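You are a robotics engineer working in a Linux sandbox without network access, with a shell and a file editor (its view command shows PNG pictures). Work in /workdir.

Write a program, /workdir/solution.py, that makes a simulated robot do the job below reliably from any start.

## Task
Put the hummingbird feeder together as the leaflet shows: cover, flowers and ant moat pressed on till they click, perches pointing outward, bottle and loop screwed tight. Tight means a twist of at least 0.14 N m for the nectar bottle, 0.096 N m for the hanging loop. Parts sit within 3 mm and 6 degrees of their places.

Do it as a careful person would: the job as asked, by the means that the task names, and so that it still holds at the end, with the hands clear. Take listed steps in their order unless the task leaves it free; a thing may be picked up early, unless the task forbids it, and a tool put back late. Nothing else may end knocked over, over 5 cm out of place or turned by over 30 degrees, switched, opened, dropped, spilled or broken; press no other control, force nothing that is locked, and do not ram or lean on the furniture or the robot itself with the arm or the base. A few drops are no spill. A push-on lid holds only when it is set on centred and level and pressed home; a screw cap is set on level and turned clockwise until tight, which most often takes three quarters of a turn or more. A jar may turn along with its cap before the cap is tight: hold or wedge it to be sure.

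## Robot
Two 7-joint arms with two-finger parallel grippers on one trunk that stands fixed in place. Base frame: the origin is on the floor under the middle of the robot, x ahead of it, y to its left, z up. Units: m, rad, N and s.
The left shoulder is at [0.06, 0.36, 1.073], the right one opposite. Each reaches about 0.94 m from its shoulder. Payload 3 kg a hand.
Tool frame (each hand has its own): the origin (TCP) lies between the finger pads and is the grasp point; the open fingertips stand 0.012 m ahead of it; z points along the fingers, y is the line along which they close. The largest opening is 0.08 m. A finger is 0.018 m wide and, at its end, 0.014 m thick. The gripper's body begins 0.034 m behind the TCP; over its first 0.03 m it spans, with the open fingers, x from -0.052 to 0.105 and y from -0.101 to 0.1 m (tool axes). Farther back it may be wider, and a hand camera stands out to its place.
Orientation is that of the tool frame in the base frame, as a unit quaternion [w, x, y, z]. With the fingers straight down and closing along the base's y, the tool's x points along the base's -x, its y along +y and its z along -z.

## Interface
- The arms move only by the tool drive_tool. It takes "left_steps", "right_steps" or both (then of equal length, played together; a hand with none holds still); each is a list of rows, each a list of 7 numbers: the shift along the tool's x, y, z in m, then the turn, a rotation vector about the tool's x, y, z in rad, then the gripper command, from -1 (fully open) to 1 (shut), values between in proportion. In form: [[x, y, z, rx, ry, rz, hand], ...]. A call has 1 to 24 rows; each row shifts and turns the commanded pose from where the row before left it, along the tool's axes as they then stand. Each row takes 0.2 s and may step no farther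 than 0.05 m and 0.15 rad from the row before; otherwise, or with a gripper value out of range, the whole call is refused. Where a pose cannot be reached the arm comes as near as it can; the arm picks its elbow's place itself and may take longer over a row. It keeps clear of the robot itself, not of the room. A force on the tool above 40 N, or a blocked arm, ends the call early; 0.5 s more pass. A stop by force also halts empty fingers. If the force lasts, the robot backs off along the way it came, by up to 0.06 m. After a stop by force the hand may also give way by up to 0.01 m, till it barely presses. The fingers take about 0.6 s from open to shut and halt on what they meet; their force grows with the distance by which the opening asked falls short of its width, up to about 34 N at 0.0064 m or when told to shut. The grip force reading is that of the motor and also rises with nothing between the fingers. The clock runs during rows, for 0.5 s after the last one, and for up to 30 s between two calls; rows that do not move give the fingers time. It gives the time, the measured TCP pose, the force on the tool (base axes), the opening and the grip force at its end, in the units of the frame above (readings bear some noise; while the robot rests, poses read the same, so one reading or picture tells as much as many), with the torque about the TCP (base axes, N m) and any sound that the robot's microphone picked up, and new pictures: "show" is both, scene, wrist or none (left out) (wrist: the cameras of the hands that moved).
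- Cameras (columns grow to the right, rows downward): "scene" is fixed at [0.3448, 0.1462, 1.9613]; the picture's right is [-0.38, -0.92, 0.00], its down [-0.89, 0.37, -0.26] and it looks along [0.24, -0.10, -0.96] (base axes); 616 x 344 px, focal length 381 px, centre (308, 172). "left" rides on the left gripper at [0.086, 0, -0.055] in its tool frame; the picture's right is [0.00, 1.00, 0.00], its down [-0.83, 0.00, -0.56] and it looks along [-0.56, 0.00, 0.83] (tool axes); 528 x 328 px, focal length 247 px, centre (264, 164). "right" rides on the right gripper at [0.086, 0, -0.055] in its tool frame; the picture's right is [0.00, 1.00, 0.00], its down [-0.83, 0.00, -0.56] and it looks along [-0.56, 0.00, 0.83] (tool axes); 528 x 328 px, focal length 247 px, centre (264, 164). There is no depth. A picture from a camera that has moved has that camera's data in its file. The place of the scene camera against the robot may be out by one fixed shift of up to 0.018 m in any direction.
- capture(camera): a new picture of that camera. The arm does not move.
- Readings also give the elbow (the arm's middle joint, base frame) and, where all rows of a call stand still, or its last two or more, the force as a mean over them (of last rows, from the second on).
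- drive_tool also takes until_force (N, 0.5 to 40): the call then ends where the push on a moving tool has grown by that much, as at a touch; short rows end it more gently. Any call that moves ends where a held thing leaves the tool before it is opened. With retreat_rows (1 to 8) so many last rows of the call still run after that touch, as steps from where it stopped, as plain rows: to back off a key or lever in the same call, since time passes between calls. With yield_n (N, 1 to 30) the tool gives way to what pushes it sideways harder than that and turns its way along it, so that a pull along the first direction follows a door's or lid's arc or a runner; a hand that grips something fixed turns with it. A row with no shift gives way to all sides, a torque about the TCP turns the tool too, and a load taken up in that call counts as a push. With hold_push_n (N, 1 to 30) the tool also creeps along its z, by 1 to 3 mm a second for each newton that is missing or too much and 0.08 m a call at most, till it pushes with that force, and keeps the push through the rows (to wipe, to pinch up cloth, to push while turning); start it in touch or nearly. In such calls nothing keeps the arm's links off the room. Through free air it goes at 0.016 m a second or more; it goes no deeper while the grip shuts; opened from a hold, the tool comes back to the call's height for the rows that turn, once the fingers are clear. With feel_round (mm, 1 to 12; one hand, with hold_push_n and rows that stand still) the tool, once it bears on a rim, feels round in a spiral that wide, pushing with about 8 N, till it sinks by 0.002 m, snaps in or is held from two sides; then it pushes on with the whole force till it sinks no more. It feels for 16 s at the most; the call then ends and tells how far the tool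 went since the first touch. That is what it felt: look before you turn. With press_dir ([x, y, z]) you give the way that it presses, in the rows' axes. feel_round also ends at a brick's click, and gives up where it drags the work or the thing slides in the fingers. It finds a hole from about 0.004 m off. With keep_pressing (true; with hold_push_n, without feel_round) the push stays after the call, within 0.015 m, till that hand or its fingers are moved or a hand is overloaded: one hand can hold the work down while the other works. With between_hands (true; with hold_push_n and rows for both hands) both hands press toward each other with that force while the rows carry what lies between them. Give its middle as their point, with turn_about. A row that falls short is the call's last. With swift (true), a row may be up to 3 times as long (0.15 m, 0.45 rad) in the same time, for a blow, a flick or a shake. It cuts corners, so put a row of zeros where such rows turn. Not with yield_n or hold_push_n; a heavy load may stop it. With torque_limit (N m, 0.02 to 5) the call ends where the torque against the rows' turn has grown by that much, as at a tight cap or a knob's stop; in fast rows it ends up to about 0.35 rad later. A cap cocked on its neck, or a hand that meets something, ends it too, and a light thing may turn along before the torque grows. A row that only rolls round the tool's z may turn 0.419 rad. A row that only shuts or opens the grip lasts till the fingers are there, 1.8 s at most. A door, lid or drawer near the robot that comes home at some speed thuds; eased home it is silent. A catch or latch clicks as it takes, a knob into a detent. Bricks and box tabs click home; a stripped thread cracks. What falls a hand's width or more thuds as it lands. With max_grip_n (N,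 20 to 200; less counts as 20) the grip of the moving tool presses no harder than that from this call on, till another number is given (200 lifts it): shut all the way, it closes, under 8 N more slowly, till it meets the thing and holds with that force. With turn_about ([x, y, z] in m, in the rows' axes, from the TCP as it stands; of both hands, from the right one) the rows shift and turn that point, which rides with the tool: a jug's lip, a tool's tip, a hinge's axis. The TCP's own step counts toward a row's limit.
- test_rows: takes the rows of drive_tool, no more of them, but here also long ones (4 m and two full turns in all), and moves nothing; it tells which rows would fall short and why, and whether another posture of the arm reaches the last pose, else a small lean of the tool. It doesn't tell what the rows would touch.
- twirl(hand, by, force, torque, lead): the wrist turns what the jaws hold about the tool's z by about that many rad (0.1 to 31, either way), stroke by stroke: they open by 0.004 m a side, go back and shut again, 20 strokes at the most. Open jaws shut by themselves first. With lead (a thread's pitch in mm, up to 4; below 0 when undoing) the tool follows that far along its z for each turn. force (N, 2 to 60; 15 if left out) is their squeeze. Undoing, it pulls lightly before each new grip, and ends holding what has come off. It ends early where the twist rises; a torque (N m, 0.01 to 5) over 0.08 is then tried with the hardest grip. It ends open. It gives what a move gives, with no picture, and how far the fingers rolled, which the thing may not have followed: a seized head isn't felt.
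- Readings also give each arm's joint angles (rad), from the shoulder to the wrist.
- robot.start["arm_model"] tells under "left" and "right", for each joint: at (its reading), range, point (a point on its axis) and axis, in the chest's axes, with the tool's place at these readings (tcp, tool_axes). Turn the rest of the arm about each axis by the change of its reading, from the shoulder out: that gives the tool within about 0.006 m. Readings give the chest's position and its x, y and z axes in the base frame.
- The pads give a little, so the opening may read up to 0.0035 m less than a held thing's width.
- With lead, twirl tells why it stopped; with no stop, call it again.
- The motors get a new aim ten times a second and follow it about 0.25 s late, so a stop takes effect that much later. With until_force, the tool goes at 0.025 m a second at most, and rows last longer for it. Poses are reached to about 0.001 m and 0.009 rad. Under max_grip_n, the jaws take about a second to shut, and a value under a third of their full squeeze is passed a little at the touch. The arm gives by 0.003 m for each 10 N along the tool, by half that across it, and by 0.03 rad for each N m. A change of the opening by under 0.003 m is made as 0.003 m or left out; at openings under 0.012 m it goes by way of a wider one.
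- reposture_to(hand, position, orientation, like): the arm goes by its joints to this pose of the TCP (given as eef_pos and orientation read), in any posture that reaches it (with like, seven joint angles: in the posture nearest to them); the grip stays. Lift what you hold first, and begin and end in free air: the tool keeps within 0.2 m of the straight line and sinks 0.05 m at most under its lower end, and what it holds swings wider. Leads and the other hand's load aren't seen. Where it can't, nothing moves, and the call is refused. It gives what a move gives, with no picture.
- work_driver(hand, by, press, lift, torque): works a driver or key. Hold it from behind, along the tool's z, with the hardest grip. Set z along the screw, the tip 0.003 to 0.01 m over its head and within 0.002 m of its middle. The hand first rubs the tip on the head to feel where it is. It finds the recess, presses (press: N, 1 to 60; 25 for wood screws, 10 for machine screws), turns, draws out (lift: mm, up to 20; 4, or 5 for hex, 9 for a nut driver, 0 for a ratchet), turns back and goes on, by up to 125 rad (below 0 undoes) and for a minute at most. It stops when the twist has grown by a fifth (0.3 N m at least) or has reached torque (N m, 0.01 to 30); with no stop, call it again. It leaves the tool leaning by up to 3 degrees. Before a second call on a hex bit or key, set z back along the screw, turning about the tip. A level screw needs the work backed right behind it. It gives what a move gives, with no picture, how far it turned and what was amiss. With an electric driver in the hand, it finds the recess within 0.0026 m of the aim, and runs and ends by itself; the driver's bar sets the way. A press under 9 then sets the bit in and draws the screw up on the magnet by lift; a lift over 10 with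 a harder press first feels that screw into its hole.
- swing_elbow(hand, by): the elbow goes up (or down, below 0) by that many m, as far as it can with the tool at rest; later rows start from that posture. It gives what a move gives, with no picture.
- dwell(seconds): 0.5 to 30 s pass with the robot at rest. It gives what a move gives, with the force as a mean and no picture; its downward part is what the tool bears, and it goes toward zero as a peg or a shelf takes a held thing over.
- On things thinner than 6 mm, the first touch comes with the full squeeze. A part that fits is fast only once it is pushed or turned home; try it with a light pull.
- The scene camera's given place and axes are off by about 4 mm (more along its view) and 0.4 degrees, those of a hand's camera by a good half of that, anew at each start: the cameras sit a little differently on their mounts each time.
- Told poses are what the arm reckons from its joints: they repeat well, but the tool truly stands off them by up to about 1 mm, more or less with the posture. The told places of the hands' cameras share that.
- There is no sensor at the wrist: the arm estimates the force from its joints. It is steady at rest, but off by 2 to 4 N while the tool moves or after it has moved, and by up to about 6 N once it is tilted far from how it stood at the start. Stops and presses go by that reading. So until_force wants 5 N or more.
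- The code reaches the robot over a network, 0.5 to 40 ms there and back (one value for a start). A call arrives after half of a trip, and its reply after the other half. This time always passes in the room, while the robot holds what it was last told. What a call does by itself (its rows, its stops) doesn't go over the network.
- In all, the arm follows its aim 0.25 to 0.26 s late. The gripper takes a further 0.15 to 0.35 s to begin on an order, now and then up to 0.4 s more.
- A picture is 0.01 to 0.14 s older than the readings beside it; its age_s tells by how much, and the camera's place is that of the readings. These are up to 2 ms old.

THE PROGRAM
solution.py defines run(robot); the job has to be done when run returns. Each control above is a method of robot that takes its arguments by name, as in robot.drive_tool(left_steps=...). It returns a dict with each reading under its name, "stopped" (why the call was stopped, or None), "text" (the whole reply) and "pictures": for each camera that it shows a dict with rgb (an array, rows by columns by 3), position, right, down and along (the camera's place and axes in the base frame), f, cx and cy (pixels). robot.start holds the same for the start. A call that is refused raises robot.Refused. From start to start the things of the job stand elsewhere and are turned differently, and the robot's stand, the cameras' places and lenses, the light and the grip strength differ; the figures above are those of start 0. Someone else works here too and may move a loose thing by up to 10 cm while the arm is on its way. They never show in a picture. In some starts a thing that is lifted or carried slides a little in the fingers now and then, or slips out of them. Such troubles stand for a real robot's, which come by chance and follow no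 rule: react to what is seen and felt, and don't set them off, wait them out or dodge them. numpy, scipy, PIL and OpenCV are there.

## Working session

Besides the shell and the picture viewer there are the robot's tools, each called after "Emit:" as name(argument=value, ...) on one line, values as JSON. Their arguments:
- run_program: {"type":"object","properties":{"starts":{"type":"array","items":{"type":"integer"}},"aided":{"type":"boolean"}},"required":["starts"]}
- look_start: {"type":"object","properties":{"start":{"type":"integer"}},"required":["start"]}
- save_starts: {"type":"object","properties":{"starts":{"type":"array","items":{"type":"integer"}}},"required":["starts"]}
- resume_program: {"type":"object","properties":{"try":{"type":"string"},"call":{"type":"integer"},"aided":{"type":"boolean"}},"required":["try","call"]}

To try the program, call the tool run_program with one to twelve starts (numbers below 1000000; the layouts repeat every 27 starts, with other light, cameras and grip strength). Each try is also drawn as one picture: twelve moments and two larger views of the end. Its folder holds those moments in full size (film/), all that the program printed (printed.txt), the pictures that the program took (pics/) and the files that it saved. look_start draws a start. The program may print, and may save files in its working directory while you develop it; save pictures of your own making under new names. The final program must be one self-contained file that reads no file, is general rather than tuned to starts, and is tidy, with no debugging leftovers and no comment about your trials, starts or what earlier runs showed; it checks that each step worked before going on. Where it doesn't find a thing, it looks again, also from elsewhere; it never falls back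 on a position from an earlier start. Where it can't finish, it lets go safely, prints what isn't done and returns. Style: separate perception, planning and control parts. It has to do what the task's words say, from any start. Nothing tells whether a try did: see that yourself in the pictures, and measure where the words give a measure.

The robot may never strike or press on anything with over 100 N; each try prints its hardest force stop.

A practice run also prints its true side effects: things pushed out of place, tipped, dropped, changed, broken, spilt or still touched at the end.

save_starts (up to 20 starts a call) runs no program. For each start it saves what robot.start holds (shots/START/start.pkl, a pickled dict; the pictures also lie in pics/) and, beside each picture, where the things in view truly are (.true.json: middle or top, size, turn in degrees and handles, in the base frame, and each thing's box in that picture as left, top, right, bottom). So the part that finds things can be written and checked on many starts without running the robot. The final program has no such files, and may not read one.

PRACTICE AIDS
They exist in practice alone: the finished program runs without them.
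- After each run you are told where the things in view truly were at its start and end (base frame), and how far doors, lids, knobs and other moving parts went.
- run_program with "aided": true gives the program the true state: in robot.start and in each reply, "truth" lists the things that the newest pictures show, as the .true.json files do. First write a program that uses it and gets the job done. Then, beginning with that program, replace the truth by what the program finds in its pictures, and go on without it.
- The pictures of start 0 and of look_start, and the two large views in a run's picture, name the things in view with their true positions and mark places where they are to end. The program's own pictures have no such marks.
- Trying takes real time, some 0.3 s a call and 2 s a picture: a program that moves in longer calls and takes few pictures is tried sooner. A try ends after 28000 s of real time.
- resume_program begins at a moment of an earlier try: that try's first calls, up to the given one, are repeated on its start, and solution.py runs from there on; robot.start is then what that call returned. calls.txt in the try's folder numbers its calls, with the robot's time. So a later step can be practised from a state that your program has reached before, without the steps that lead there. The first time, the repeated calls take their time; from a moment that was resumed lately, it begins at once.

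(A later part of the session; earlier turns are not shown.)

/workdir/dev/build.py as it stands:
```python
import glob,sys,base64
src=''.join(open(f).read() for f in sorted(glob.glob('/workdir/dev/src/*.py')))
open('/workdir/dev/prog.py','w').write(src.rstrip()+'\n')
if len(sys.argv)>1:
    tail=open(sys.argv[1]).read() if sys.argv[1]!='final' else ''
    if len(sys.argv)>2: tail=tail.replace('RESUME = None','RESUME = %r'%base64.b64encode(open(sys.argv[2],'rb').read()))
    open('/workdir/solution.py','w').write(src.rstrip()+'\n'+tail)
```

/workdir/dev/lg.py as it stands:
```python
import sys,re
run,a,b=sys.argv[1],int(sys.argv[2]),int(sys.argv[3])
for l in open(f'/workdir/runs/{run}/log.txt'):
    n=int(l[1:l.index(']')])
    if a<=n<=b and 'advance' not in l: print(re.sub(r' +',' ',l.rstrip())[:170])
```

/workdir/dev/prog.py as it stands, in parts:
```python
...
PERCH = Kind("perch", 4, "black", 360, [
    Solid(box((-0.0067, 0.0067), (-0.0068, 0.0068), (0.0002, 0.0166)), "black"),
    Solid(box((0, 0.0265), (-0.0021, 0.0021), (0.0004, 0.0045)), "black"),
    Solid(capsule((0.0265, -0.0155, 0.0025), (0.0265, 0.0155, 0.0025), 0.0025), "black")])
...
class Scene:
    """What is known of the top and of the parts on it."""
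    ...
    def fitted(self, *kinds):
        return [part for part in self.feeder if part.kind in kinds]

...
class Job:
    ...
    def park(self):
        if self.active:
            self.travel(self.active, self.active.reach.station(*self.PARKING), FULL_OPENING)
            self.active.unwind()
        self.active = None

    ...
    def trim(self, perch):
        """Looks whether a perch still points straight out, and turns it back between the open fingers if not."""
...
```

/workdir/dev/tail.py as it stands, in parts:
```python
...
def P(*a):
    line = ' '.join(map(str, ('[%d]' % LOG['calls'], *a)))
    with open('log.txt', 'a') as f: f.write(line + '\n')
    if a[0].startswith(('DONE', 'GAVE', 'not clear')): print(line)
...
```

Emit:
resume_program(try="035_start0", call=261, aided=true)

```text
start 0: the program ran to its end; ended at 891 s after 287 calls; force stops 0; side effects: none; picture: runs/039_start0/film.png
truly, at the start (base frame, m): feeder base middle [0.675, -0.231, 0.898], turned -169.0 degrees; feeder perch middle [0.603, 0.113, 0.893], turned -64.0 degrees; feeder perch middle [0.714, 0.215, 0.893], turned -162.0 degrees; feeder perch middle [0.598, 0.333, 0.893], turned -11.0 degrees; feeder perch middle [0.608, 0.389, 0.893], turned 5.0 degrees; feeder cover middle [0.635, -0.03, 0.898], turned 94.0 degrees; feeder flower middle [0.821, -0.099, 0.892], turned 127.0 degrees; feeder flower middle [0.652, 0.221, 0.892], turned -151.0 degrees; feeder flower middle [0.71, 0.4, 0.892], turned 16.0 degrees; feeder flower middle [0.666, 0.309, 0.892], turned 73.0 degrees; nectar bottle middle [0.894, -0.263, 0.913], turned -78.0 degrees; ant moat middle [0.874, -0.394, 0.902], turned 114.0 degrees; hanging loop middle [0.717, -0.363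, 0.893], turned -82.0 degrees; feeder leaflet middle [0.87, 0.21, 1.018], turned -90.0 degrees; gift tag drawer middle [0.708, -0.243, 0.754], slid to 0.0 (shut 0.0, open 0.28)
truly, at the end (base frame, m): feeder base middle [0.662, -0.082, 0.898], turned -26.0 degrees; feeder perch middle [0.738, -0.119, 0.899], turned -26.0 degrees; feeder perch middle [0.7, -0.006, 0.899], turned 64.0 degrees; feeder perch middle [0.625, -0.158, 0.899], turned -116.0 degrees; feeder perch middle [0.586, -0.044, 0.899], turned 155.0 degrees; feeder cover middle [0.662, -0.082, 0.92], turned -115.0 degrees; feeder flower middle [0.62, -0.062, 0.923], turned -120.0 degrees; feeder flower middle [0.682, -0.04, 0.923], turned 100.0 degrees; feeder flower middle [0.704, -0.102, 0.923], turned 173.0 degrees; feeder flower middle [0.642, -0.124, 0.923], turned -47.0 degrees; nectar bottle middle [0.662, -0.082, 0.976], turned -85.0 degrees; ant moat middle [0.662, -0.082, 1.042], turned -164.0 degrees; hanging loop middle [0.662, -0.082, 1.071], turned 178.0 degrees
truly, parts that move: gift tag drawer slides from 0 (shut) to 280 (open) mm: 0 at the start, 0 to 0 on the way, 0 at the end; ribbon drawer slides from 0 (shut) to 280 (open) mm: 0 at the start, 0 to 0 on the way, 0 at the end; streamer drawer slides from 0 (shut) to 280 (open) mm: 0 at the start, 0 to 0 on the way, 0 at the end; balloon drawer slides from 0 (shut) to 280 (open) mm: 0 at the start, 0 to 0 on the way, 0 at the end
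[548] DONE setbacks 0 t1257
```

```bash
cd /workdir/dev; python lg.py 039_start0 0 900 | grep -v "feeder base\|call swing\|elbow\|screw" | cut -c1-150 | head -70
```

```text
[261] MOVE right flower seat cost 1.1 [ 0.822 -0.098] -> [ 0.607 -0.078] pitch 10 t493
[265] measure flower err [ 0.7 -0.1 -0.8] yaw 0.8 tilt 0/0 0.87/87
[275] held [-0. 0.1 -0.3] [-0.1 -0.1 -0.2] w 0.024 err [ 0.2 0.4 -0.2] yaw 4.5 tilt 0/1 0.91/100
[275] feeder cover turn -0.1 [ 0.6528 -0.0797 0.906 ] err [-0.2 -0.7 0. ] yaw 0.3 tilt 0/0 0.65/404
[280] press 6 -0.4 False
[281] text ['heard: snap']
[281] press 14 0.0 True
[285] feeder cover turn -0.0 [ 0.6538 -0.0796 0.906 ] err [-0.2 -0.6 0. ] yaw 0.3 tilt 0/0 0.63/553
[285] confirm err [-0.3 0.5 -0.3] yaw 0.4 tilt 0/0 rel 15.8 0.84/88
[285] TRIM [ 0.649 -0.153 0.89 ] skew 0.7
[288] confirm err [-0.6 -2.3 -0.7] yaw -0.2 tilt 0/0 rel 0.3 0.89/131
[288] trimmed skew 0.3
[288] TRIM [ 0.727 -0.085 0.89 ] skew 2.2
[290] confirm err [ 0. -0.3 -0.7] yaw 0.3 tilt 0/0 rel -0.3 0.79/134
[290] trimmed skew -0.3
[290] TRIM [ 0.581 -0.076 0.89 ] skew -0.2
[293] confirm err [-1.5 -0.4 -0.7] yaw 0.5 tilt 0/0 rel -0.1 0.92/132
[293] trimmed skew -0.1
[293] TRIM [ 0.658 -0.006 0.89 ] skew 1.1
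[296] confirm err [-1.3 2. -0.7] yaw 0.2 tilt 0/0 rel -0.7 0.96/134
[296] trimmed skew -0.7
[296] MOVE right bottle seat cost 1.9 [ 0.899 -0.27 ] -> [ 0.654 -0.078] pitch 18 t580
[301] feeder cover turn -0.4 [ 0.6539 -0.0801 0.906 ] err [-0.1 -1.1 0. ] yaw 0.2 tilt 0/0 0.69/542
[301] MOVE right bottle seat cost 1.9 [ 0.899 -0.27 ] -> [ 0.654 -0.08 ] pitch 18 t590
[303] measure bottle err [ 0.2 -1.5 -1.3] yaw -0.3 tilt 90/90 0.68/352
[312] held [ 1.2 -0.7 -0.8] [-0.1 0. -0.1] w 0.0552 err [-0.8 -0.6 -1.1] yaw 0.1 tilt 0/0 0.78/237
[312] feeder cover turn 0.0 [ 0.6539 -0.0801 0.906 ] err [-0.1 -1.1 0. ] yaw 0.2 tilt 0/0 0.00/0
[315] press 6 0.0 False
[316] press 9 -0.2 False
[319] feeder cover turn 0.2 [ 0.6534 -0.0789 0.906 ] err [-0.6 0.1 0. ] yaw 0.4 tilt 0/0 0.81/230
[319] confirm err [-0.6 0.1 -1. ] yaw 0.4 tilt 0/0 rel 31.7 0.66/356
[392] MOVE right moat seat cost 0.6 [ 0.875 -0.396] -> [ 0.658 -0.079] pitch 10 t831
[394] measure moat err [ 0.9 -0.9 -0.5] yaw 0.5 tilt 0/0 0.63/169
[403] held [ 0.6 0.5 -0.4] [-0. -0.5 0. ] w 0.0507 err [-1. 0.2 -0.8] yaw -0.3 tilt 0/1 0.73/186
[403] feeder bottle turn 0.0 [ 0.6582 -0.0789 0.9161] err [-0.8 -0.9 -0.9] yaw -0.3 tilt 0/0 0.64/275
[408] press 6 0.5 False
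[409] press 14 1.3 False
[410] text ['heard: snap']
[410] press 21 0.2 True
[414] feeder bottle turn 0.0 [ 0.6598 -0.0808 0.916 ] err [-0.2 -0.8 -1. ] yaw -0.3 tilt 0/0 0.68/124
[414] confirm err [-0.2 -0.8 -1. ] yaw -0.3 tilt 0/0 rel 30.5 0.74/200
[414] MOVE right loop seat cost 1.3 [ 0.717 -0.362] -> [ 0.66 -0.081] pitch 20 t886
[416] measure loop err [-0.5 -0.3 -1.1] yaw -1.0 tilt 106/106 0.30/230 0.24/224 0.39/212
[416] MOVE right loop seat cost 1.7 [ 0.721 -0.363] -> [ 0.66 -0.081] pitch 20 t890
[418] measure loop err [ 0.4 -0.1 -1.1] yaw 0.5 tilt 106/106 0.39/128 0.48/128 0.53/131
[428] held [ 0.4 -0.7 -0.2] [-0.1 -0.2 -0.1] w 0.0189 err [-0.9 -0.4 -0.7] yaw -0.1 tilt 1/1 0.80/201 0.82/204 0.83/204
[428] feeder moat turn 0.0 [ 0.6598 -0.0808 1.0235] err [-0.2 -0.8 -1. ] yaw -0.3 tilt 0/0 1.00/10
[433] press 6 1.4 False
[434] press 9 1.3 False
[437] feeder moat turn 0.0 [ 0.6603 -0.0804 1.0236] err [-0.7 -0.4 -0.9] yaw -0.3 tilt 0/0 0.56/156
[437] confirm err [-0.7 -0.4 -1.7] yaw -0.2 tilt 0/0 rel 30.6 0.80/252
[537] TRIM [ 0.629 -0.148 0.89 ] skew 0.3
[539] confirm err [-2. -0.2 -0.5] yaw 0.8 tilt 0/0 rel 1.8 0.91/131
[539] trimmed skew 1.8
[539] TRIM [ 0.727 -0.116 0.89 ] skew -0.3
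[541] confirm err [-0.2 -2.2 -0.5] yaw 0.3 tilt 0/0 rel 1.0 0.70/105
[541] trimmed skew 1.0
[541] TRIM [ 0.596 -0.05 0.89 ] skew -0.1
[544] confirm err [-1.8 1.1 -0.5] yaw -0.2 tilt 0/0 rel 1.2 1.00/132
[544] trimmed skew 1.2
[544] TRIM [ 0.693 -0.014 0.89 ] skew -0.7
[546] confirm err [-0.1 1.5 -0.5] yaw 0.1 tilt 0/0 rel 0.4 0.92/133
[546] trimmed skew 0.4
[548] DONE setbacks 0 t1257
```

```bash
cd /workdir/dev; cp tail.py p_trim.py; cat >> p_trim.py <<'EOF'
def _assemble(job):
    skew = Scene.skew
    for k, perch in enumerate(job.scene.fitted(PERCH)):
        off = 8 * (-1) ** k
        Scene.skew = lambda s, p: skew(s, p) + off
        job.trim(perch); Scene.skew = skew
    P('NOW BACK')
    for perch in job.scene.fitted(PERCH): job.trim(perch)
    job.park()
Job.assemble = _assemble
EOF
python build.py p_trim.py resume.pkl
```

```text
(no output)
```

Emit:
resume_program(try="035_start0", call=261, aided=true)

```text
start 0: the program ran to its end; ended at 543 s after 113 calls; force stops 0; side effects: none; picture: runs/040_start0/film.png
truly, at the start (base frame, m): feeder base middle [0.675, -0.231, 0.898], turned -169.0 degrees; feeder perch middle [0.603, 0.113, 0.893], turned -64.0 degrees; feeder perch middle [0.714, 0.215, 0.893], turned -162.0 degrees; feeder perch middle [0.598, 0.333, 0.893], turned -11.0 degrees; feeder perch middle [0.608, 0.389, 0.893], turned 5.0 degrees; feeder cover middle [0.635, -0.03, 0.898], turned 94.0 degrees; feeder flower middle [0.821, -0.099, 0.892], turned 127.0 degrees; feeder flower middle [0.652, 0.221, 0.892], turned -151.0 degrees; feeder flower middle [0.71, 0.4, 0.892], turned 16.0 degrees; feeder flower middle [0.666, 0.309, 0.892], turned 73.0 degrees; nectar bottle middle [0.894, -0.263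, 0.913], turned -78.0 degrees; ant moat middle [0.874, -0.394, 0.902], turned 114.0 degrees; hanging loop middle [0.717, -0.363, 0.893], turned -82.0 degrees; feeder leaflet middle [0.87, 0.21, 1.018], turned -90.0 degrees; gift tag drawer middle [0.708, -0.243, 0.754], slid to 0.0 (shut 0.0, open 0.28)
truly, at the end (base frame, m): feeder base middle [0.654, -0.08, 0.898], turned -3.0 degrees; feeder perch middle [0.738, -0.084, 0.899], turned -4.0 degrees; feeder perch middle [0.657, 0.004, 0.899], turned 88.0 degrees; feeder perch middle [0.65, -0.164, 0.899], turned -93.0 degrees; feeder perch middle [0.569, -0.076, 0.899], turned 177.0 degrees; feeder cover middle [0.654, -0.08, 0.92], turned -91.0 degrees; feeder flower middle [0.821, -0.099, 0.892], turned 127.0 degrees; feeder flower middle [0.654, -0.033, 0.923], turned 124.0 degrees; feeder flower middle [0.7, -0.08, 0.923], turned -163.0 degrees; feeder flower middle [0.653, -0.126, 0.923], turned -23.0 degrees; nectar bottle middle [0.894, -0.263, 0.913], turned -78.0 degrees; ant moat middle [0.874, -0.394, 0.902], turned 114.0 degrees; hanging loop middle [0.717, -0.363, 0.893], turned -82.0 degrees
truly, parts that move: gift tag drawer slides from 0 (shut) to 280 (open) mm: 0 at the start, 0 to 0 on the way, 0 at the end; ribbon drawer slides from 0 (shut) to 280 (open) mm: 0 at the start, 0 to 0 on the way, 0 at the end; streamer drawer slides from 0 (shut) to 280 (open) mm: 0 at the start, 0 to 0 on the way, 0 at the end; balloon drawer slides from 0 (shut) to 280 (open) mm: 0 at the start, 0 to 0 on the way, 0 at the end
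[374] DONE setbacks 0 t152
```

```bash
cd /workdir/dev; python lg.py 040_start0 0 900 | grep -v "feeder base\|call swing\|elbow\|screw" | cut -c1-150 | head -70
```

```text
[261] TRIM [ 0.657 -0.005 0.89 ] skew 9.1
[263] confirm err [-1.1 2. -0.7] yaw -0.3 tilt 0/0 rel -0.8 0.98/133
[273] confirm err [-1. 2.6 -0.7] yaw 0.2 tilt 0/0 rel -6.6 0.98/127
[273] trimmed skew 1.4
[273] TRIM [ 0.579 -0.073 0.89 ] skew -8.2
[277] confirm err [-0.2 -1.5 -0.7] yaw 0.2 tilt 0/0 rel -1.2 0.86/131
[287] confirm err [-1.1 -0.6 -0.7] yaw 0.8 tilt 0/0 rel 8.3 0.95/132
[287] trimmed skew 0.3
[287] TRIM [ 0.726 -0.083 0.89 ] skew 10.2
[289] confirm err [-0.1 0.7 -0.7] yaw 0.1 tilt 0/0 rel -0.2 0.79/132
[300] confirm err [ 0.7 -0.8 -0.7] yaw -0.0 tilt 0/0 rel -5.2 0.81/134
[300] trimmed skew 2.8
[300] TRIM [ 0.649 -0.154 0.89 ] skew -7.3
[302] confirm err [-0.7 -1.9 -0.7] yaw -0.0 tilt 0/0 rel -0.3 0.77/133
[312] confirm err [-0.8 -1.5 -0.7] yaw -0.6 tilt 0/0 rel 4.8 0.79/132
[322] confirm err [-0.7 -1.1 -0.7] yaw 0.0 tilt 0/0 rel 5.6 0.77/133
[322] trimmed skew -2.4
[322] NOW BACK
[322] TRIM [ 0.656 -0.007 0.89 ] skew -6.6
[325] confirm err [-0.8 1.1 -0.7] yaw 0.6 tilt 0/0 rel -7.1 0.90/132
[335] confirm err [-0.9 3. -0.7] yaw 0.6 tilt 0/0 rel 0.8 0.95/126
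[335] trimmed skew 0.8
[335] TRIM [ 0.579 -0.075 0.89 ] skew 8.3
[339] confirm err [-0.3 -1.1 -0.7] yaw -0.1 tilt 0/0 rel 7.3 0.83/132
[349] confirm err [-0.5 -0.3 -0.7] yaw -0.5 tilt 0/0 rel -0.9 0.91/132
[349] trimmed skew -0.9
[349] TRIM [ 0.727 -0.084 0.89 ] skew -5.2
[351] confirm err [-0. -0.2 -0.7] yaw 0.2 tilt 0/0 rel -5.3 0.87/127
[361] confirm err [ 0.2 -0.2 -0.7] yaw 0.6 tilt 0/0 rel -0.9 0.84/128
[361] trimmed skew -0.9
[361] TRIM [ 0.65 -0.154 0.89 ] skew 5.6
[363] confirm err [-1. -1.4 -0.7] yaw 0.1 tilt 0/0 rel 6.0 0.80/131
[373] confirm err [-0.9 -1.5 -0.7] yaw -0.2 tilt 0/0 rel -0.7 0.92/130
[373] trimmed skew -0.7
[374] DONE setbacks 0 t152
```

```bash
cd /workdir/dev; cp -r src src_bak4; python build.py tail.py
```

```text
(no output)
```

Emit:
run_program(starts=[5,7,10,14,17,19,20,21,22,24,25,26], aided=true)

```text
start 5: the program ran to its end; ended at 1619 s after 987 calls; force stops 0; side effects: none; picture: runs/041_start5/film.png
truly, at the start (base frame, m): feeder base middle [0.765, -0.269, 0.898], turned -49.0 degrees; feeder perch middle [0.78, 0.061, 0.893], turned 7.0 degrees; feeder perch middle [0.659, 0.242, 0.893], turned -93.0 degrees; feeder perch middle [0.751, 0.211, 0.893], turned -78.0 degrees; feeder perch middle [0.757, 0.332, 0.893], turned 158.0 degrees; feeder cover middle [0.734, -0.064, 0.898], turned -101.0 degrees; feeder flower middle [0.696, 0.296, 0.892], turned -24.0 degrees; feeder flower middle [0.727, 0.043, 0.892], turned -104.0 degrees; feeder flower middle [0.674, 0.079, 0.892], turned -34.0 degrees; feeder flower middle [0.654, 0.164, 0.892], turned -88.0 degrees; nectar bottle middle [0.886, -0.458, 0.913], turned 153.0 degrees; ant moat middle [0.735, -0.457, 0.902], turned 40.0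 degrees; hanging loop middle [0.941, -0.261, 0.893], turned -83.0 degrees
truly, at the end (base frame, m): feeder base middle [0.768, -0.245, 0.898], turned 68.0 degrees; feeder perch middle [0.689, -0.214, 0.899], turned 159.0 degrees; feeder perch middle [0.846, -0.277, 0.899], turned -25.0 degrees; feeder perch middle [0.736, -0.324, 0.899], turned -113.0 degrees; feeder perch middle [0.771, -0.144, 0.891], turned 89.0 degrees; feeder cover middle [0.768, -0.245, 0.92], turned -22.0 degrees; feeder flower middle [0.75, -0.288, 0.923], turned 107.0 degrees; feeder flower middle [0.785, -0.202, 0.923], turned 19.0 degrees; feeder flower middle [0.811, -0.262, 0.923], turned -43.0 degrees; feeder flower middle [0.724, -0.228, 0.923], turned 158.0 degrees; nectar bottle middle [0.768, -0.245, 0.976], turned -95.0 degrees; ant moat middle [0.768, -0.245, 1.042], turned 110.0 degrees; hanging loop middle [0.941, -0.261, 0.893], turned -83.0 degrees
truly, parts that move: ribbon drawer slides from 0 (shut) to 280 (open) mm: 0 at the start, 0 to 0 on the way, 0 at the end; gift tag drawer slides from 0 (shut) to 280 (open) mm: 0 at the start, 0 to 0 on the way, 0 at the end; balloon drawer slides from 0 (shut) to 280 (open) mm: 0 at the start, 0 to 0 on the way, 0 at the end; streamer drawer slides from 0 (shut) to 280 (open) mm: 0 at the start, 0 to 0 on the way, 0 at the end
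Setback: a part has slipped out of the left hand. Looking again.
Setback: the perch is not seen in its place. Looking again.
Setback: a part has slipped out of the right hand. Looking again.
Setback: a part has slipped out of the left hand. Looking again.
Setback: a part has slipped out of the left hand. Looking again.
Setback: the fingers missed the flower. Looking again.
Setback: a part has slipped out of the right hand. Looking again.
Setback: the perch is not seen in its place. Looking again.
Setback: no arm can get the loop to its place. Looking again.
Setback: no arm can get the loop to its place. Looking again.
Setback: no arm can get the loop to its place. Looking again.
Setback: no arm can get the loop to its place. Looking again.
Setback: no arm can get the loop to its place. Looking again.
Setback: no arm can get the loop to its place. Looking again.
Setback: no arm can get the loop to its place. Looking again.
Setback: no arm can get the loop to its place. Looking again.
[984] GAVE UP no arm can get the loop to its place

start 7: the program ran to its end; ended at 958 s after 621 calls; force stops 0; side effects: none; picture: runs/041_start7/film.png
truly, at the start (base frame, m): feeder base middle [0.647, -0.28, 0.898], turned -110.0 degrees; feeder perch middle [0.674, 0.043, 0.893], turned 75.0 degrees; feeder perch middle [0.666, 0.202, 0.893], turned -106.0 degrees; feeder perch middle [0.62, 0.309, 0.893], turned 110.0 degrees; feeder perch middle [0.635, 0.386, 0.893], turned 134.0 degrees; feeder cover middle [0.621, -0.08, 0.898], turned -108.0 degrees; feeder flower middle [0.617, 0.104, 0.892], turned -89.0 degrees; feeder flower middle [0.556, 0.103, 0.892], turned -69.0 degrees; feeder flower middle [0.558, 0.242, 0.892], turned 45.0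 degrees; feeder flower middle [0.56, 0.309, 0.892], turned 35.0 degrees; nectar bottle middle [0.829, -0.165, 0.913], turned -130.0 degrees; ant moat middle [0.872, -0.393, 0.902], turned 60.0 degrees; hanging loop middle [0.796, -0.264, 0.893], turned -171.0 degrees; feeder leaflet middle [0.82, 0.21, 1.018], turned -90.0 degrees; gift tag drawer middle [0.658, -0.243, 0.754], slid to 0.0 (shut 0.0, open 0.28); ribbon drawer middle [0.658, 0.203, 0.754], slid to 0.0 (shut 0.0, open 0.28)
truly, at the end (base frame, m): feeder base middle [0.635, -0.086, 0.898], turned 62.0 degrees; feeder perch middle [0.71, -0.125, 0.899], turned -26.0 degrees; feeder perch middle [0.596, -0.162, 0.899], turned -117.0 degrees; feeder perch middle [0.675, -0.012, 0.899], turned 61.0 degrees; feeder perch middle [0.56, -0.048, 0.899], turned 154.0 degrees; feeder cover middle [0.635, -0.086, 0.92], turned 63.0 degrees; feeder flower middle [0.656, -0.045, 0.923], turned 174.0 degrees; feeder flower middle [0.614, -0.128, 0.923], turned 29.0 degrees; feeder flower middle [0.594, -0.065, 0.923], turned 172.0 degrees; feeder flower middle [0.677, -0.107, 0.923], turned 102.0 degrees; nectar bottle middle [0.635, -0.086, 0.976], turned 118.0 degrees; ant moat middle [0.635, -0.086, 1.042], turned -10.0 degrees; hanging loop middle [0.635, -0.086, 1.071], turned -169.0 degrees
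truly, parts that move: gift tag drawer slides from 0 (shut) to 280 (open) mm: 0 at the start, 0 to 0 on the way, 0 at the end; ribbon drawer slides from 0 (shut) to 280 (open) mm: 0 at the start, 0 to 0 on the way, 0 at the end; streamer drawer slides from 0 (shut) to 280 (open) mm: 0 at the start, 0 to 0 on the way, 0 at the end; balloon drawer slides from 0 (shut) to 280 (open) mm: 0 at the start, 0 to 0 on the way, 0 at the end
[621] DONE setbacks 0 t1586

start 10: the program ran to its end; ended at 1064 s after 672 calls; force stops 0; side effects: none; picture: runs/041_start10/film.png
truly, at the start (base frame, m): feeder base middle [0.83, -0.27, 0.898], turned 141.0 degrees; feeder perch middle [0.858, -0.087, 0.893], turned -57.0 degrees; feeder perch middle [0.724, 0.197, 0.893], turned -54.0 degrees; feeder perch middle [0.771, -0.112, 0.893], turned -25.0 degrees; feeder perch middle [0.598, 0.129, 0.893], turned -106.0 degrees; feeder cover middle [0.625, -0.045, 0.898], turned 112.0 degrees; feeder flower middle [0.659, 0.175, 0.892], turned 180.0 degrees; feeder flower middle [0.71, 0.259, 0.892], turned -1.0 degrees; feeder flower middle [0.704, 0.317, 0.892], turned 162.0 degrees; feeder flower middle [0.714, 0.37, 0.892], turned -164.0 degrees; nectar bottle middle [0.642, -0.42, 0.913], turned -73.0 degrees; ant moat middle [0.851, -0.446, 0.902], turned 151.0 degrees; hanging loop middle [0.672, -0.213, 0.893], turned 174.0 degrees; feeder leaflet middle [0.868, 0.164, 1.018], turned -90.0 degrees; ribbon drawer middle [0.708, 0.153, 0.754], slid to 0.0 (shut 0.0, open 0.28)
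truly, at the end (base frame, m): feeder base middle [0.661, -0.092, 0.898], turned 156.0 degrees; feeder perch middle [0.738, -0.126, 0.899], turned -24.0 degrees; feeder perch middle [0.694, -0.014, 0.899], turned 67.0 degrees; feeder perch middle [0.626, -0.169, 0.899], turned -114.0 degrees; feeder perch middle [0.583, -0.058, 0.899], turned 156.0 degrees; feeder cover middle [0.661, -0.092, 0.92], turned 67.0 degrees; feeder flower middle [0.679, -0.049, 0.923], turned -148.0 degrees; feeder flower middle [0.618, -0.074, 0.923], turned 139.0 degrees; feeder flower middle [0.643, -0.134, 0.923], turned 68.0 degrees; feeder flower middle [0.704, -0.11, 0.923], turned -152.0 degrees; nectar bottle middle [0.661, -0.092, 0.976], turned -112.0 degrees; ant moat middle [0.661, -0.092, 1.042], turned -152.0 degrees; hanging loop middle [0.661, -0.092, 1.071], turned -166.0 degrees
truly, parts that move: ribbon drawer slides from 0 (shut) to 280 (open) mm: 0 at the start, 0 to 0 on the way, 0 at the end; gift tag drawer slides from 0 (shut) to 280 (open) mm: 0 at the start, 0 to 0 on the way, 0 at the end; streamer drawer slides from 0 (shut) to 280 (open) mm: 0 at the start, 0 to 0 on the way, 0 at the end; napkin drawer slides from 0 (shut) to 280 (open) mm: 0 at the start, 0 to 0 on the way, 0 at the end; balloon drawer slides from 0 (shut) to 280 (open) mm: 0 at the start, 0 to 0 on the way, 0 at the end
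Setback: a part has slipped out of the left hand. Looking again.
[672] DONE setbacks 1 t1713

start 14: the program ran to its end; ended at 1071 s after 691 calls; force stops 0; side effects: none; picture: runs/041_start14/film.png
truly, at the start (base frame, m): feeder base middle [0.705, -0.183, 0.898], turned 1.0 degrees; feeder perch middle [0.63, 0.398, 0.893], turned 8.0 degrees; feeder perch middle [0.655, 0.155, 0.893], turned -80.0 degrees; feeder perch middle [0.61, 0.219, 0.893], turned 75.0 degrees; feeder perch middle [0.657, 0.292, 0.893], turned -127.0 degrees; feeder cover middle [0.58, 0.013, 0.898], turned 29.0 degrees; feeder flower middle [0.549, 0.159, 0.892], turned -107.0 degrees; feeder flower middle [0.597, 0.278, 0.892], turned -163.0 degrees; feeder flower middle [0.541, 0.278, 0.892], turned 5.0 degrees; feeder flower middle [0.56, 0.366, 0.892], turned 98.0 degrees; nectar bottle middle [0.855, -0.193, 0.913], turned -115.0 degrees; ant moat middle [0.709, -0.329, 0.902], turned -84.0 degrees; hanging loop middle [0.608, -0.372, 0.893], turned -169.0 degrees; gift tag drawer middle [0.658, -0.243, 0.754], slid to 0.0 (shut 0.0, open 0.28); feeder leaflet middle [0.82, 0.21, 1.018], turned -90.0 degrees
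truly, at the end (base frame, m): feeder base middle [0.638, -0.099, 0.898], turned 153.0 degrees; feeder perch middle [0.563, -0.061, 0.899], turned 152.0 degrees; feeder perch middle [0.6, -0.175, 0.899], turned -117.0 degrees; feeder perch middle [0.677, -0.023, 0.899], turned 63.0 degrees; feeder perch middle [0.714, -0.137, 0.899], turned -27.0 degrees; feeder cover middle [0.638, -0.099, 0.92], turned 154.0 degrees; feeder flower middle [0.618, -0.141, 0.923], turned 99.0 degrees; feeder flower middle [0.659, -0.057, 0.923], turned 96.0 degrees; feeder flower middle [0.68, -0.12, 0.923], turned 173.0 degrees; feeder flower middle [0.597, -0.079, 0.923], turned 172.0 degrees; nectar bottle middle [0.638, -0.099, 0.976], turned 120.0 degrees; ant moat middle [0.638, -0.099, 1.042], turned -72.0 degrees; hanging loop middle [0.638, -0.099, 1.071], turned -168.0 degrees
truly, parts that move: gift tag drawer slides from 0 (shut) to 280 (open) mm: 0 at the start, 0 to 0 on the way, 0 at the end; ribbon drawer slides from 0 (shut) to 280 (open) mm: 0 at the start, 0 to 0 on the way, 0 at the end; balloon drawer slides from 0 (shut) to 280 (open) mm: 0 at the start, 0 to 0 on the way, 0 at the end; streamer drawer slides from 0 (shut) to 280 (open) mm: 0 at the start, 0 to 0 on the way, 0 at the end
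Setback: the feeder is not where it was. Looking again.
Setback: the bottle is not where it was. Looking again.
[691] DONE setbacks 2 t1743

start 17: the program ran to its end; ended at 1410 s after 906 calls; force stops 1, the hardest at 52 N; side effects: none; picture: runs/041_start17/film.png
truly, at the start (base frame, m): feeder base middle [0.735, -0.367, 0.898], turned -106.0 degrees; feeder perch middle [0.665, -0.206, 0.893], turned -94.0 degrees; feeder perch middle [0.712, 0.138, 0.893], turned -57.0 degrees; feeder perch middle [0.655, 0.259, 0.893], turned -6.0 degrees; feeder perch middle [0.65, 0.318, 0.893], turned -4.0 degrees; feeder cover middle [0.717, -0.072, 0.898], turned -65.0 degrees; feeder flower middle [0.649, 0.08, 0.892], turned -101.0 degrees; feeder flower middle [0.692, 0.202, 0.892], turned -62.0 degrees; feeder flower middle [0.759, 0.247, 0.892], turned 49.0 degrees; feeder flower middle [0.785, 0.052, 0.892], turned -43.0 degrees; nectar bottle middle [0.784, -0.552, 0.913], turned -100.0 degrees; ant moat middle [0.658, -0.53, 0.902], turned 111.0 degrees; hanging loop middle [0.939, -0.185, 0.893], turned 16.0 degrees
truly, at the end (base frame, m): feeder base middle [0.741, -0.386, 0.898], turned -107.0 degrees; feeder perch middle [0.66, -0.361, 0.899], turned 161.0 degrees; feeder perch middle [0.716, -0.467, 0.899], turned -107.0 degrees; feeder perch middle [0.765, -0.305, 0.899], turned 75.0 degrees; feeder cover middle [0.741, -0.386, 0.92], turned -106.0 degrees; feeder flower middle [0.728, -0.431, 0.923], turned 146.0 degrees; feeder flower middle [0.754, -0.341, 0.923], turned 4.0 degrees; feeder flower middle [0.696, -0.373, 0.923], turned 146.0 degrees; feeder flower middle [0.785, -0.399, 0.923], turned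 -71.0 degrees; nectar bottle middle [0.741, -0.386, 0.976], turned -121.0 degrees; ant moat middle [0.741, -0.386, 1.042], turned 171.0 degrees; hanging loop middle [0.945, -0.198, 0.893], turned 1.0 degrees
truly, parts that move: ribbon drawer slides from 0 (shut) to 280 (open) mm: 0 at the start, 0 to 0 on the way, 0 at the end; gift tag drawer slides from 0 (shut) to 280 (open) mm: 0 at the start, 0 to 0 on the way, 0 at the end; balloon drawer slides from 0 (shut) to 280 (open) mm: 0 at the start, 0 to 0 on the way, 0 at the end; streamer drawer slides from 0 (shut) to 280 (open) mm: 0 at the start, 0 to 0 on the way, 0 at the end; candle drawer slides from 0 (shut) to 280 (open) mm: 0 at the start, 0 to 0 on the way, 0 at the end
Setback: a part has slipped out of the right hand. Looking again.
Setback: the flower has shifted between the fingers. Looking again.
Setback: a part has slipped out of the right hand. Looking again.
Setback: the loop is not where it was. Looking again.
Setback: no arm can get the loop to its place. Looking again.
Setback: no arm can get the loop to its place. Looking again.
Setback: no arm can get the loop to its place. Looking again.
Setback: no arm can get the loop to its place. Looking again.
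Setback: no arm can get the loop to its place. Looking again.
Setback: no arm can get the loop to its place. Looking again.
Setback: no arm can get the loop to its place. Looking again.
[903] GAVE UP no arm can get the loop to its place

start 19: the program ran to its end; ended at 1452 s after 890 calls; force stops 0; side effects: none; picture: runs/041_start19/film.png
truly, at the start (base frame, m): feeder base middle [0.556, -0.359, 0.898], turned -28.0 degrees; feeder perch middle [0.617, -0.047, 0.893], turned 168.0 degrees; feeder perch middle [0.58, 0.056, 0.893], turned 155.0 degrees; feeder perch middle [0.556, 0.161, 0.893], turned 36.0 degrees; feeder perch middle [0.623, 0.19, 0.893], turned -86.0 degrees; feeder cover middle [0.58, -0.154, 0.898], turned 85.0 degrees; feeder flower middle [0.507, -0.022, 0.892], turned -65.0 degrees; feeder flower middle [0.517, 0.088, 0.892], turned -177.0 degrees; feeder flower middle [0.57, 0.268, 0.892], turned -130.0 degrees; feeder flower middle [0.618, 0.11, 0.892], turned -174.0 degrees; nectar bottle middle [0.807, -0.389, 0.913], turned -46.0 degrees; ant moat middle [0.775, -0.565, 0.902], turned 35.0 degrees; hanging loop middle [0.757, -0.283, 0.893], turned 100.0 degrees; feeder leaflet middle [0.77, 0.06, 1.018], turned -90.0 degrees; gift tag drawer middle [0.608, -0.393, 0.754], slid to 0.0 (shut 0.0, open 0.28)
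truly, at the end (base frame, m): feeder base middle [0.594, -0.511, 0.898], turned -23.0 degrees; feeder perch middle [0.561, -0.589, 0.899], turned -112.0 degrees; feeder perch middle [0.516, -0.478, 0.899], turned 157.0 degrees; feeder perch middle [0.627, -0.433, 0.899], turned 68.0 degrees; feeder perch middle [0.671, -0.544, 0.899], turned -22.0 degrees; feeder cover middle [0.594, -0.511, 0.92], turned 67.0 degrees; feeder flower middle [0.576, -0.554, 0.923], turned -3.0 degrees; feeder flower middle [0.612, -0.468, 0.923], turned 68.0 degrees; feeder flower middle [0.637, -0.529, 0.923], turned -4.0 degrees; feeder flower middle [0.551, -0.493, 0.923], turned -149.0 degrees; nectar bottle middle [0.594, -0.511, 0.976], turned 7.0 degrees; ant moat middle [0.594, -0.511, 1.042], turned -146.0 degrees; hanging loop middle [0.594, -0.511, 1.071], turned -47.0 degrees
truly, parts that move: gift tag drawer slides from 0 (shut) to 280 (open) mm: 0 at the start, 0 to 0 on the way, 0 at the end; ribbon drawer slides from 0 (shut) to 280 (open) mm: 0 at the start, 0 to 0 on the way, 0 at the end; streamer drawer slides from 0 (shut) to 280 (open) mm: 0 at the start, 0 to 0 on the way, 0 at the end; balloon drawer slides from 0 (shut) to 280 (open) mm: 0 at the start, 0 to 0 on the way, 0 at the end
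Setback: a part has slipped out of the right hand. Looking again.
Setback: the fingers missed the perch. Looking again.
Setback: the fingers missed the perch. Looking again.
Setback: a part has slipped out of the right hand. Looking again.
Setback: a part has slipped out of the right hand. Looking again.
[890] DONE setbacks 5 t2160

start 20: the program ran to its end; ended at 1112 s after 700 calls; force stops 0; side effects: none; picture: runs/041_start20/film.png
truly, at the start (base frame, m): feeder base middle [0.843, -0.371, 0.898], turned 95.0 degrees; feeder perch middle [0.613, -0.017, 0.893], turned -137.0 degrees; feeder perch middle [0.708, -0.274, 0.893], turned -148.0 degrees; feeder perch middle [0.711, 0.124, 0.893], turned 163.0 degrees; feeder perch middle [0.602, 0.184, 0.893], turned -163.0 degrees; feeder cover middle [0.629, -0.153, 0.898], turned -163.0 degrees; feeder flower middle [0.687, 0.187, 0.892], turned 80.0 degrees; feeder flower middle [0.68, -0.026, 0.892], turned -101.0 degrees; feeder flower middle [0.601, 0.111, 0.892], turned 17.0 degrees; feeder flower middle [0.739, 0.212, 0.892], turned -162.0 degrees; nectar bottle middle [0.672, -0.47, 0.913], turned 28.0 degrees; ant moat middle [0.81, -0.536, 0.902], turned -8.0 degrees; hanging loop middle [0.704, -0.379, 0.893], turned 99.0 degrees; feeder leaflet middle [0.87, 0.06, 1.018], turned -90.0 degrees; ribbon drawer middle [0.708, 0.053, 0.754], slid to 0.0 (shut 0.0, open 0.28); gift tag drawer middle [0.708, -0.393, 0.754], slid to 0.0 (shut 0.0, open 0.28)
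truly, at the end (base frame, m): feeder base middle [0.654, -0.01, 0.898], turned 71.0 degrees; feeder perch middle [0.735, -0.037, 0.899], turned -18.0 degrees; feeder perch middle [0.627, -0.089, 0.899], turned -109.0 degrees; feeder perch middle [0.575, 0.018, 0.899], turned 159.0 degrees; feeder perch middle [0.682, 0.07, 0.899], turned 72.0 degrees; feeder cover middle [0.654, -0.01, 0.92], turned 161.0 degrees; feeder flower middle [0.61, 0.005, 0.923], turned -146.0 degrees; feeder flower middle [0.639, -0.054, 0.923], turned 1.0 degrees; feeder flower middle [0.669, 0.034, 0.923], turned 2.0 degrees; feeder flower middle [0.698, -0.025, 0.923], turned -146.0 degrees; nectar bottle middle [0.654, -0.01, 0.976], turned -111.0 degrees; ant moat middle [0.654, -0.01, 1.042], turned 59.0 degrees
truly, parts that move: ribbon drawer slides from 0 (shut) to 280 (open) mm: 0 at the start, 0 to 0 on the way, 0 at the end; gift tag drawer slides from 0 (shut) to 280 (open) mm: 0 at the start, 0 to 0 on the way, 0 at the end; balloon drawer slides from 0 (shut) to 280 (open) mm: 0 at the start, 0 to 0 on the way, 0 at the end; streamer drawer slides from 0 (shut) to 280 (open) mm: 0 at the start, 0 to 0 on the way, 0 at the end
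Setback: the base is not where it was. Looking again.
[700] DONE setbacks 1 t1743

start 21: the program ran to its end; ended at 990 s after 631 calls; force stops 0; side effects: none; picture: runs/041_start21/film.png
truly, at the start (base frame, m): feeder base middle [0.652, -0.281, 0.898], turned 74.0 degrees; feeder perch middle [0.683, 0.115, 0.893], turned -114.0 degrees; feeder perch middle [0.64, 0.186, 0.893], turned 165.0 degrees; feeder perch middle [0.624, 0.252, 0.893], turned 178.0 degrees; feeder perch middle [0.594, 0.35, 0.893], turned 91.0 degrees; feeder cover middle [0.597, -0.002, 0.898], turned -79.0 degrees; feeder flower middle [0.579, 0.12, 0.892], turned 4.0 degrees; feeder flower middle [0.583, 0.18, 0.892], turned -71.0 degrees; feeder flower middle [0.68, 0.299, 0.892], turned 49.0 degrees; feeder flower middle [0.549, 0.29, 0.892], turned 27.0 degrees; nectar bottle middle [0.856, -0.44, 0.913], turned 137.0 degrees; ant moat middle [0.73, -0.471, 0.902], turned 119.0 degrees; hanging loop middle [0.791, -0.323, 0.893], turned -132.0 degrees; feeder leaflet middle [0.82, 0.16, 1.018], turned -90.0 degrees; ribbon drawer middle [0.658, 0.153, 0.754], slid to 0.0 (shut 0.0, open 0.28)
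truly, at the end (base frame, m): feeder base middle [0.605, -0.119, 0.898], turned 151.0 degrees; feeder perch middle [0.565, -0.194, 0.899], turned -116.0 degrees; feeder perch middle [0.645, -0.045, 0.899], turned 62.0 degrees; feeder perch middle [0.53, -0.079, 0.899], turned 153.0 degrees; feeder perch middle [0.679, -0.16, 0.899], turned -30.0 degrees; feeder cover middle [0.605, -0.119, 0.92], turned -28.0 degrees; feeder flower middle [0.646, -0.141, 0.923], turned 8.0 degrees; feeder flower middle [0.564, -0.097, 0.923], turned 83.0 degrees; feeder flower middle [0.583, -0.16, 0.923], turned -64.0 degrees; feeder flower middle [0.627, -0.078, 0.923], turned 10.0 degrees; nectar bottle middle [0.605, -0.119, 0.976], turned -113.0 degrees; ant moat middle [0.605, -0.119, 1.042], turned -173.0 degrees; hanging loop middle [0.605, -0.119, 1.071], turned -154.0 degrees
truly, parts that move: ribbon drawer slides from 0 (shut) to 280 (open) mm: 0 at the start, 0 to 0 on the way, 0 at the end; gift tag drawer slides from 0 (shut) to 280 (open) mm: 0 at the start, 0 to 0 on the way, 0 at the end; balloon drawer slides from 0 (shut) to 280 (open) mm: 0 at the start, 0 to 0 on the way, 0 at the end; streamer drawer slides from 0 (shut) to 280 (open) mm: 0 at the start, 0 to 0 on the way, 0 at the end
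Setback: the feeder is not where it was. Looking again.
[631] DONE setbacks 1 t1611

start 22: the program ran to its end; ended at 975 s after 626 calls; force stops 0; side effects: none; picture: runs/041_start22/film.png
truly, at the start (base frame, m): feeder base middle [0.593, -0.169, 0.898], turned 113.0 degrees; feeder perch middle [0.777, -0.063, 0.893], turned 5.0 degrees; feeder perch middle [0.662, 0.196, 0.893], turned -73.0 degrees; feeder perch middle [0.626, 0.347, 0.893], turned 173.0 degrees; feeder perch middle [0.543, 0.381, 0.893], turned 2.0 degrees; feeder cover middle [0.621, 0.073, 0.898], turned -69.0 degrees; feeder flower middle [0.589, 0.234, 0.892], turned -80.0 degrees; feeder flower middle [0.634, 0.456, 0.892], turned -89.0 degrees; feeder flower middle [0.546, 0.465, 0.892], turned 152.0 degrees; feeder flower middle [0.64, 0.278, 0.892], turned -127.0 degrees; nectar bottle middle [0.835, -0.197, 0.913], turned -141.0 degrees; ant moat middle [0.707, -0.352, 0.902], turned -106.0 degrees; hanging loop middle [0.615, -0.34, 0.893], turned -168.0 degrees; feeder leaflet middle [0.819, 0.24, 1.018], turned -91.0 degrees; gift tag drawer middle [0.658, -0.193, 0.754], slid to 0.0 (shut 0.0, open 0.28); ribbon drawer middle [0.658, 0.253, 0.754], slid to 0.0 (shut 0.0, open 0.28)
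truly, at the end (base frame, m): feeder base middle [0.635, -0.087, 0.898], turned -114.0 degrees; feeder perch middle [0.601, -0.165, 0.899], turned -112.0 degrees; feeder perch middle [0.712, -0.121, 0.899], turned -22.0 degrees; feeder perch middle [0.668, -0.009, 0.899], turned 68.0 degrees; feeder perch middle [0.557, -0.053, 0.899], turned 157.0 degrees; feeder cover middle [0.635, -0.087, 0.92], turned 68.0 degrees; feeder flower middle [0.652, -0.044, 0.923], turned 176.0 degrees; feeder flower middle [0.678, -0.105, 0.923], turned 32.0 degrees; feeder flower middle [0.592, -0.069, 0.923], turned -123.0 degrees; feeder flower middle [0.617, -0.13, 0.923], turned 103.0 degrees; nectar bottle middle [0.635, -0.087, 0.976], turned 118.0 degrees; ant moat middle [0.635, -0.087, 1.042], turned -90.0 degrees; hanging loop middle [0.635, -0.087, 1.071], turned -165.0 degrees
truly, parts that move: gift tag drawer slides from 0 (shut) to 280 (open) mm: 0 at the start, 0 to 0 on the way, 0 at the end; ribbon drawer slides from 0 (shut) to 280 (open) mm: 0 at the start, 0 to 0 on the way, 0 at the end; balloon drawer slides from 0 (shut) to 280 (open) mm: 0 at the start, 0 to 0 on the way, 0 at the end; streamer drawer slides from 0 (shut) to 280 (open) mm: 0 at the start, 0 to 0 on the way, 0 at the end
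[626] DONE setbacks 0 t1600

start 24: the program ran to its end; ended at 1012 s after 634 calls; force stops 0; side effects: none; picture: runs/041_start24/film.png
truly, at the start (base frame, m): feeder base middle [0.581, -0.203, 0.898], turned 78.0 degrees; feeder perch middle [0.669, 0.098, 0.893], turned 74.0 degrees; feeder perch middle [0.721, -0.094, 0.893], turned -111.0 degrees; feeder perch middle [0.626, 0.164, 0.893], turned 141.0 degrees; feeder perch middle [0.576, 0.254, 0.893], turned -75.0 degrees; feeder cover middle [0.596, -0.013, 0.898], turned -2.0 degrees; feeder flower middle [0.59, 0.084, 0.892], turned 2.0 degrees; feeder flower middle [0.689, 0.324, 0.892], turned -11.0 degrees; feeder flower middle [0.554, 0.137, 0.892], turned 163.0 degrees; feeder flower middle [0.611, 0.34, 0.892], turned 128.0 degrees; nectar bottle middle [0.73, -0.4, 0.913], turned 160.0 degrees; ant moat middle [0.73, -0.262, 0.902], turned -50.0 degrees; hanging loop middle [0.563, -0.387, 0.893], turned -3.0 degrees; feeder leaflet middle [0.82, 0.16, 1.018], turned -90.0 degrees; gift tag drawer middle [0.658, -0.293, 0.754], slid to 0.0 (shut 0.0, open 0.28); ribbon drawer middle [0.658, 0.153, 0.754], slid to 0.0 (shut 0.0, open 0.28)
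truly, at the end (base frame, m): feeder base middle [0.601, -0.06, 0.898], turned 151.0 degrees; feeder perch middle [0.559, -0.133, 0.899], turned -123.0 degrees; feeder perch middle [0.526, -0.02, 0.899], turned 154.0 degrees; feeder perch middle [0.641, 0.014, 0.899], turned 62.0 degrees; feeder perch middle [0.674, -0.101, 0.899], turned -32.0 degrees; feeder cover middle [0.601, -0.06, 0.92], turned 62.0 degrees; feeder flower middle [0.56, -0.038, 0.923], turned 83.0 degrees; feeder flower middle [0.579, -0.101, 0.923], turned -136.0 degrees; feeder flower middle [0.622, -0.019, 0.923], turned -135.0 degrees; feeder flower middle [0.642, -0.082, 0.923], turned -138.0 degrees; nectar bottle middle [0.601, -0.06, 0.976], turned -110.0 degrees
truly, parts that move: gift tag drawer slides from 0 (shut) to 280 (open) mm: 0 at the start, 0 to 0 on the way, 0 at the end; ribbon drawer slides from 0 (shut) to 280 (open) mm: 0 at the start, 0 to 0 on the way, 0 at the end; streamer drawer slides from 0 (shut) to 280 (open) mm: 0 at the start, 0 to 0 on the way, 0 at the end; balloon drawer slides from 0 (shut) to 280 (open) mm: 0 at the start, 0 to 0 on the way, 0 at the end
Setback: the perch is not where it was. Looking again.
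[634] DONE setbacks 1 t1644

start 25: the program ran to its end; ended at 1120 s after 730 calls; force stops 0; side effects: none; picture: runs/041_start25/film.png
truly, at the start (base frame, m): feeder base middle [0.835, -0.103, 0.898], turned -87.0 degrees; feeder perch middle [0.74, 0.238, 0.893], turned -177.0 degrees; feeder perch middle [0.658, 0.224, 0.893], turned 75.0 degrees; feeder perch middle [0.629, 0.31, 0.893], turned 101.0 degrees; feeder perch middle [0.712, 0.403, 0.893], turned -97.0 degrees; feeder cover middle [0.636, 0.061, 0.898], turned -36.0 degrees; feeder flower middle [0.61, -0.104, 0.892], turned -75.0 degrees; feeder flower middle [0.596, 0.212, 0.892], turned -158.0 degrees; feeder flower middle [0.645, 0.369, 0.892], turned -167.0 degrees; feeder flower middle [0.642, 0.433, 0.892], turned -26.0 degrees; nectar bottle middle [0.817, -0.282, 0.913], turned -24.0 degrees; ant moat middle [0.655, -0.175, 0.902], turned 105.0 degrees; hanging loop middle [0.654, -0.304, 0.893], turned 144.0 degrees; feeder leaflet middle [0.87, 0.26, 1.018], turned -90.0 degrees; gift tag drawer middle [0.708, -0.193, 0.754], slid to 0.0 (shut 0.0, open 0.28)
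truly, at the end (base frame, m): feeder base middle [0.685, -0.066, 0.898], turned -113.0 degrees; feeder perch middle [0.762, -0.099, 0.899], turned -22.0 degrees; feeder perch middle [0.717, 0.012, 0.899], turned 68.0 degrees; feeder perch middle [0.607, -0.033, 0.899], turned 158.0 degrees; feeder perch middle [0.652, -0.144, 0.899], turned -113.0 degrees; feeder cover middle [0.685, -0.066, 0.92], turned -22.0 degrees; feeder flower middle [0.641, -0.048, 0.923], turned -148.0 degrees; feeder flower middle [0.702, -0.023, 0.923], turned -147.0 degrees; feeder flower middle [0.728, -0.083, 0.923], turned 140.0 degrees; feeder flower middle [0.667, -0.109, 0.923], turned -2.0 degrees; nectar bottle middle [0.685, -0.066, 0.976], turned -112.0 degrees; ant moat middle [0.685, -0.066, 1.042], turned 165.0 degrees; hanging loop middle [0.685, -0.066, 1.071], turned -166.0 degrees
truly, parts that move: gift tag drawer slides from 0 (shut) to 280 (open) mm: 0 at the start, 0 to 0 on the way, 0 at the end; ribbon drawer slides from 0 (shut) to 280 (open) mm: 0 at the start, 0 to 0 on the way, 0 at the end; balloon drawer slides from 0 (shut) to 280 (open) mm: 0 at the start, 0 to 0 on the way, 0 at the end; streamer drawer slides from 0 (shut) to 280 (open) mm: 0 at the start, 0 to 0 on the way, 0 at the end
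Setback: the fingers missed the flower. Looking again.
Setback: the right arm falls short of its goal. Looking again.
[730] DONE setbacks 2 t1759

start 26: the program ran to its end; ended at 1001 s after 644 calls; force stops 0; side effects: none; picture: runs/041_start26/film.png
truly, at the start (base frame, m): feeder base middle [0.728, -0.193, 0.898], turned -89.0 degrees; feeder perch middle [0.868, -0.113, 0.893], turned -100.0 degrees; feeder perch middle [0.626, 0.163, 0.893], turned -160.0 degrees; feeder perch middle [0.736, 0.205, 0.893], turned -168.0 degrees; feeder perch middle [0.663, 0.24, 0.893], turned -110.0 degrees; feeder cover middle [0.667, 0.054, 0.898], turned -96.0 degrees; feeder flower middle [0.697, -0.071, 0.892], turned -72.0 degrees; feeder flower middle [0.609, -0.05, 0.892], turned -153.0 degrees; feeder flower middle [0.6, 0.343, 0.892], turned 135.0 degrees; feeder flower middle [0.591, 0.277, 0.892], turned 167.0 degrees; nectar bottle middle [0.878, -0.349, 0.913], turned -32.0 degrees; ant moat middle [0.691, -0.44, 0.902], turned 4.0 degrees; hanging loop middle [0.751, -0.372, 0.893], turned 102.0 degrees; feeder leaflet middle [0.871, 0.164, 1.018], turned -90.0 degrees
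truly, at the end (base frame, m): feeder base middle [0.676, 0.077, 0.898], turned 150.0 degrees; feeder perch middle [0.75, 0.036, 0.899], turned -22.0 degrees; feeder perch middle [0.633, 0.004, 0.899], turned -122.0 degrees; feeder perch middle [0.717, 0.151, 0.899], turned 63.0 degrees; feeder perch middle [0.603, 0.119, 0.899], turned 150.0 degrees; feeder cover middle [0.676, 0.077, 0.92], turned 151.0 degrees; feeder flower middle [0.653, 0.036, 0.923], turned 44.0 degrees; feeder flower middle [0.635, 0.099, 0.923], turned 145.0 degrees; feeder flower middle [0.698, 0.118, 0.923], turned 114.0 degrees; feeder flower middle [0.716, 0.055, 0.923], turned 115.0 degrees; nectar bottle middle [0.676, 0.077, 0.976], turned -89.0 degrees
truly, parts that move: ribbon drawer slides from 0 (shut) to 280 (open) mm: 0 at the start, 0 to 0 on the way, 0 at the end; balloon drawer slides from 0 (shut) to 280 (open) mm: 0 at the start, 0 to 0 on the way, 0 at the end; gift tag drawer slides from 0 (shut) to 280 (open) mm: 0 at the start, 0 to 0 on the way, 0 at the end; streamer drawer slides from 0 (shut) to 280 (open) mm: 0 at the start, 0 to 0 on the way, 0 at the end
Setback: the flower is not seen in its place. Looking again.
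[644] DONE setbacks 1 t1666
```

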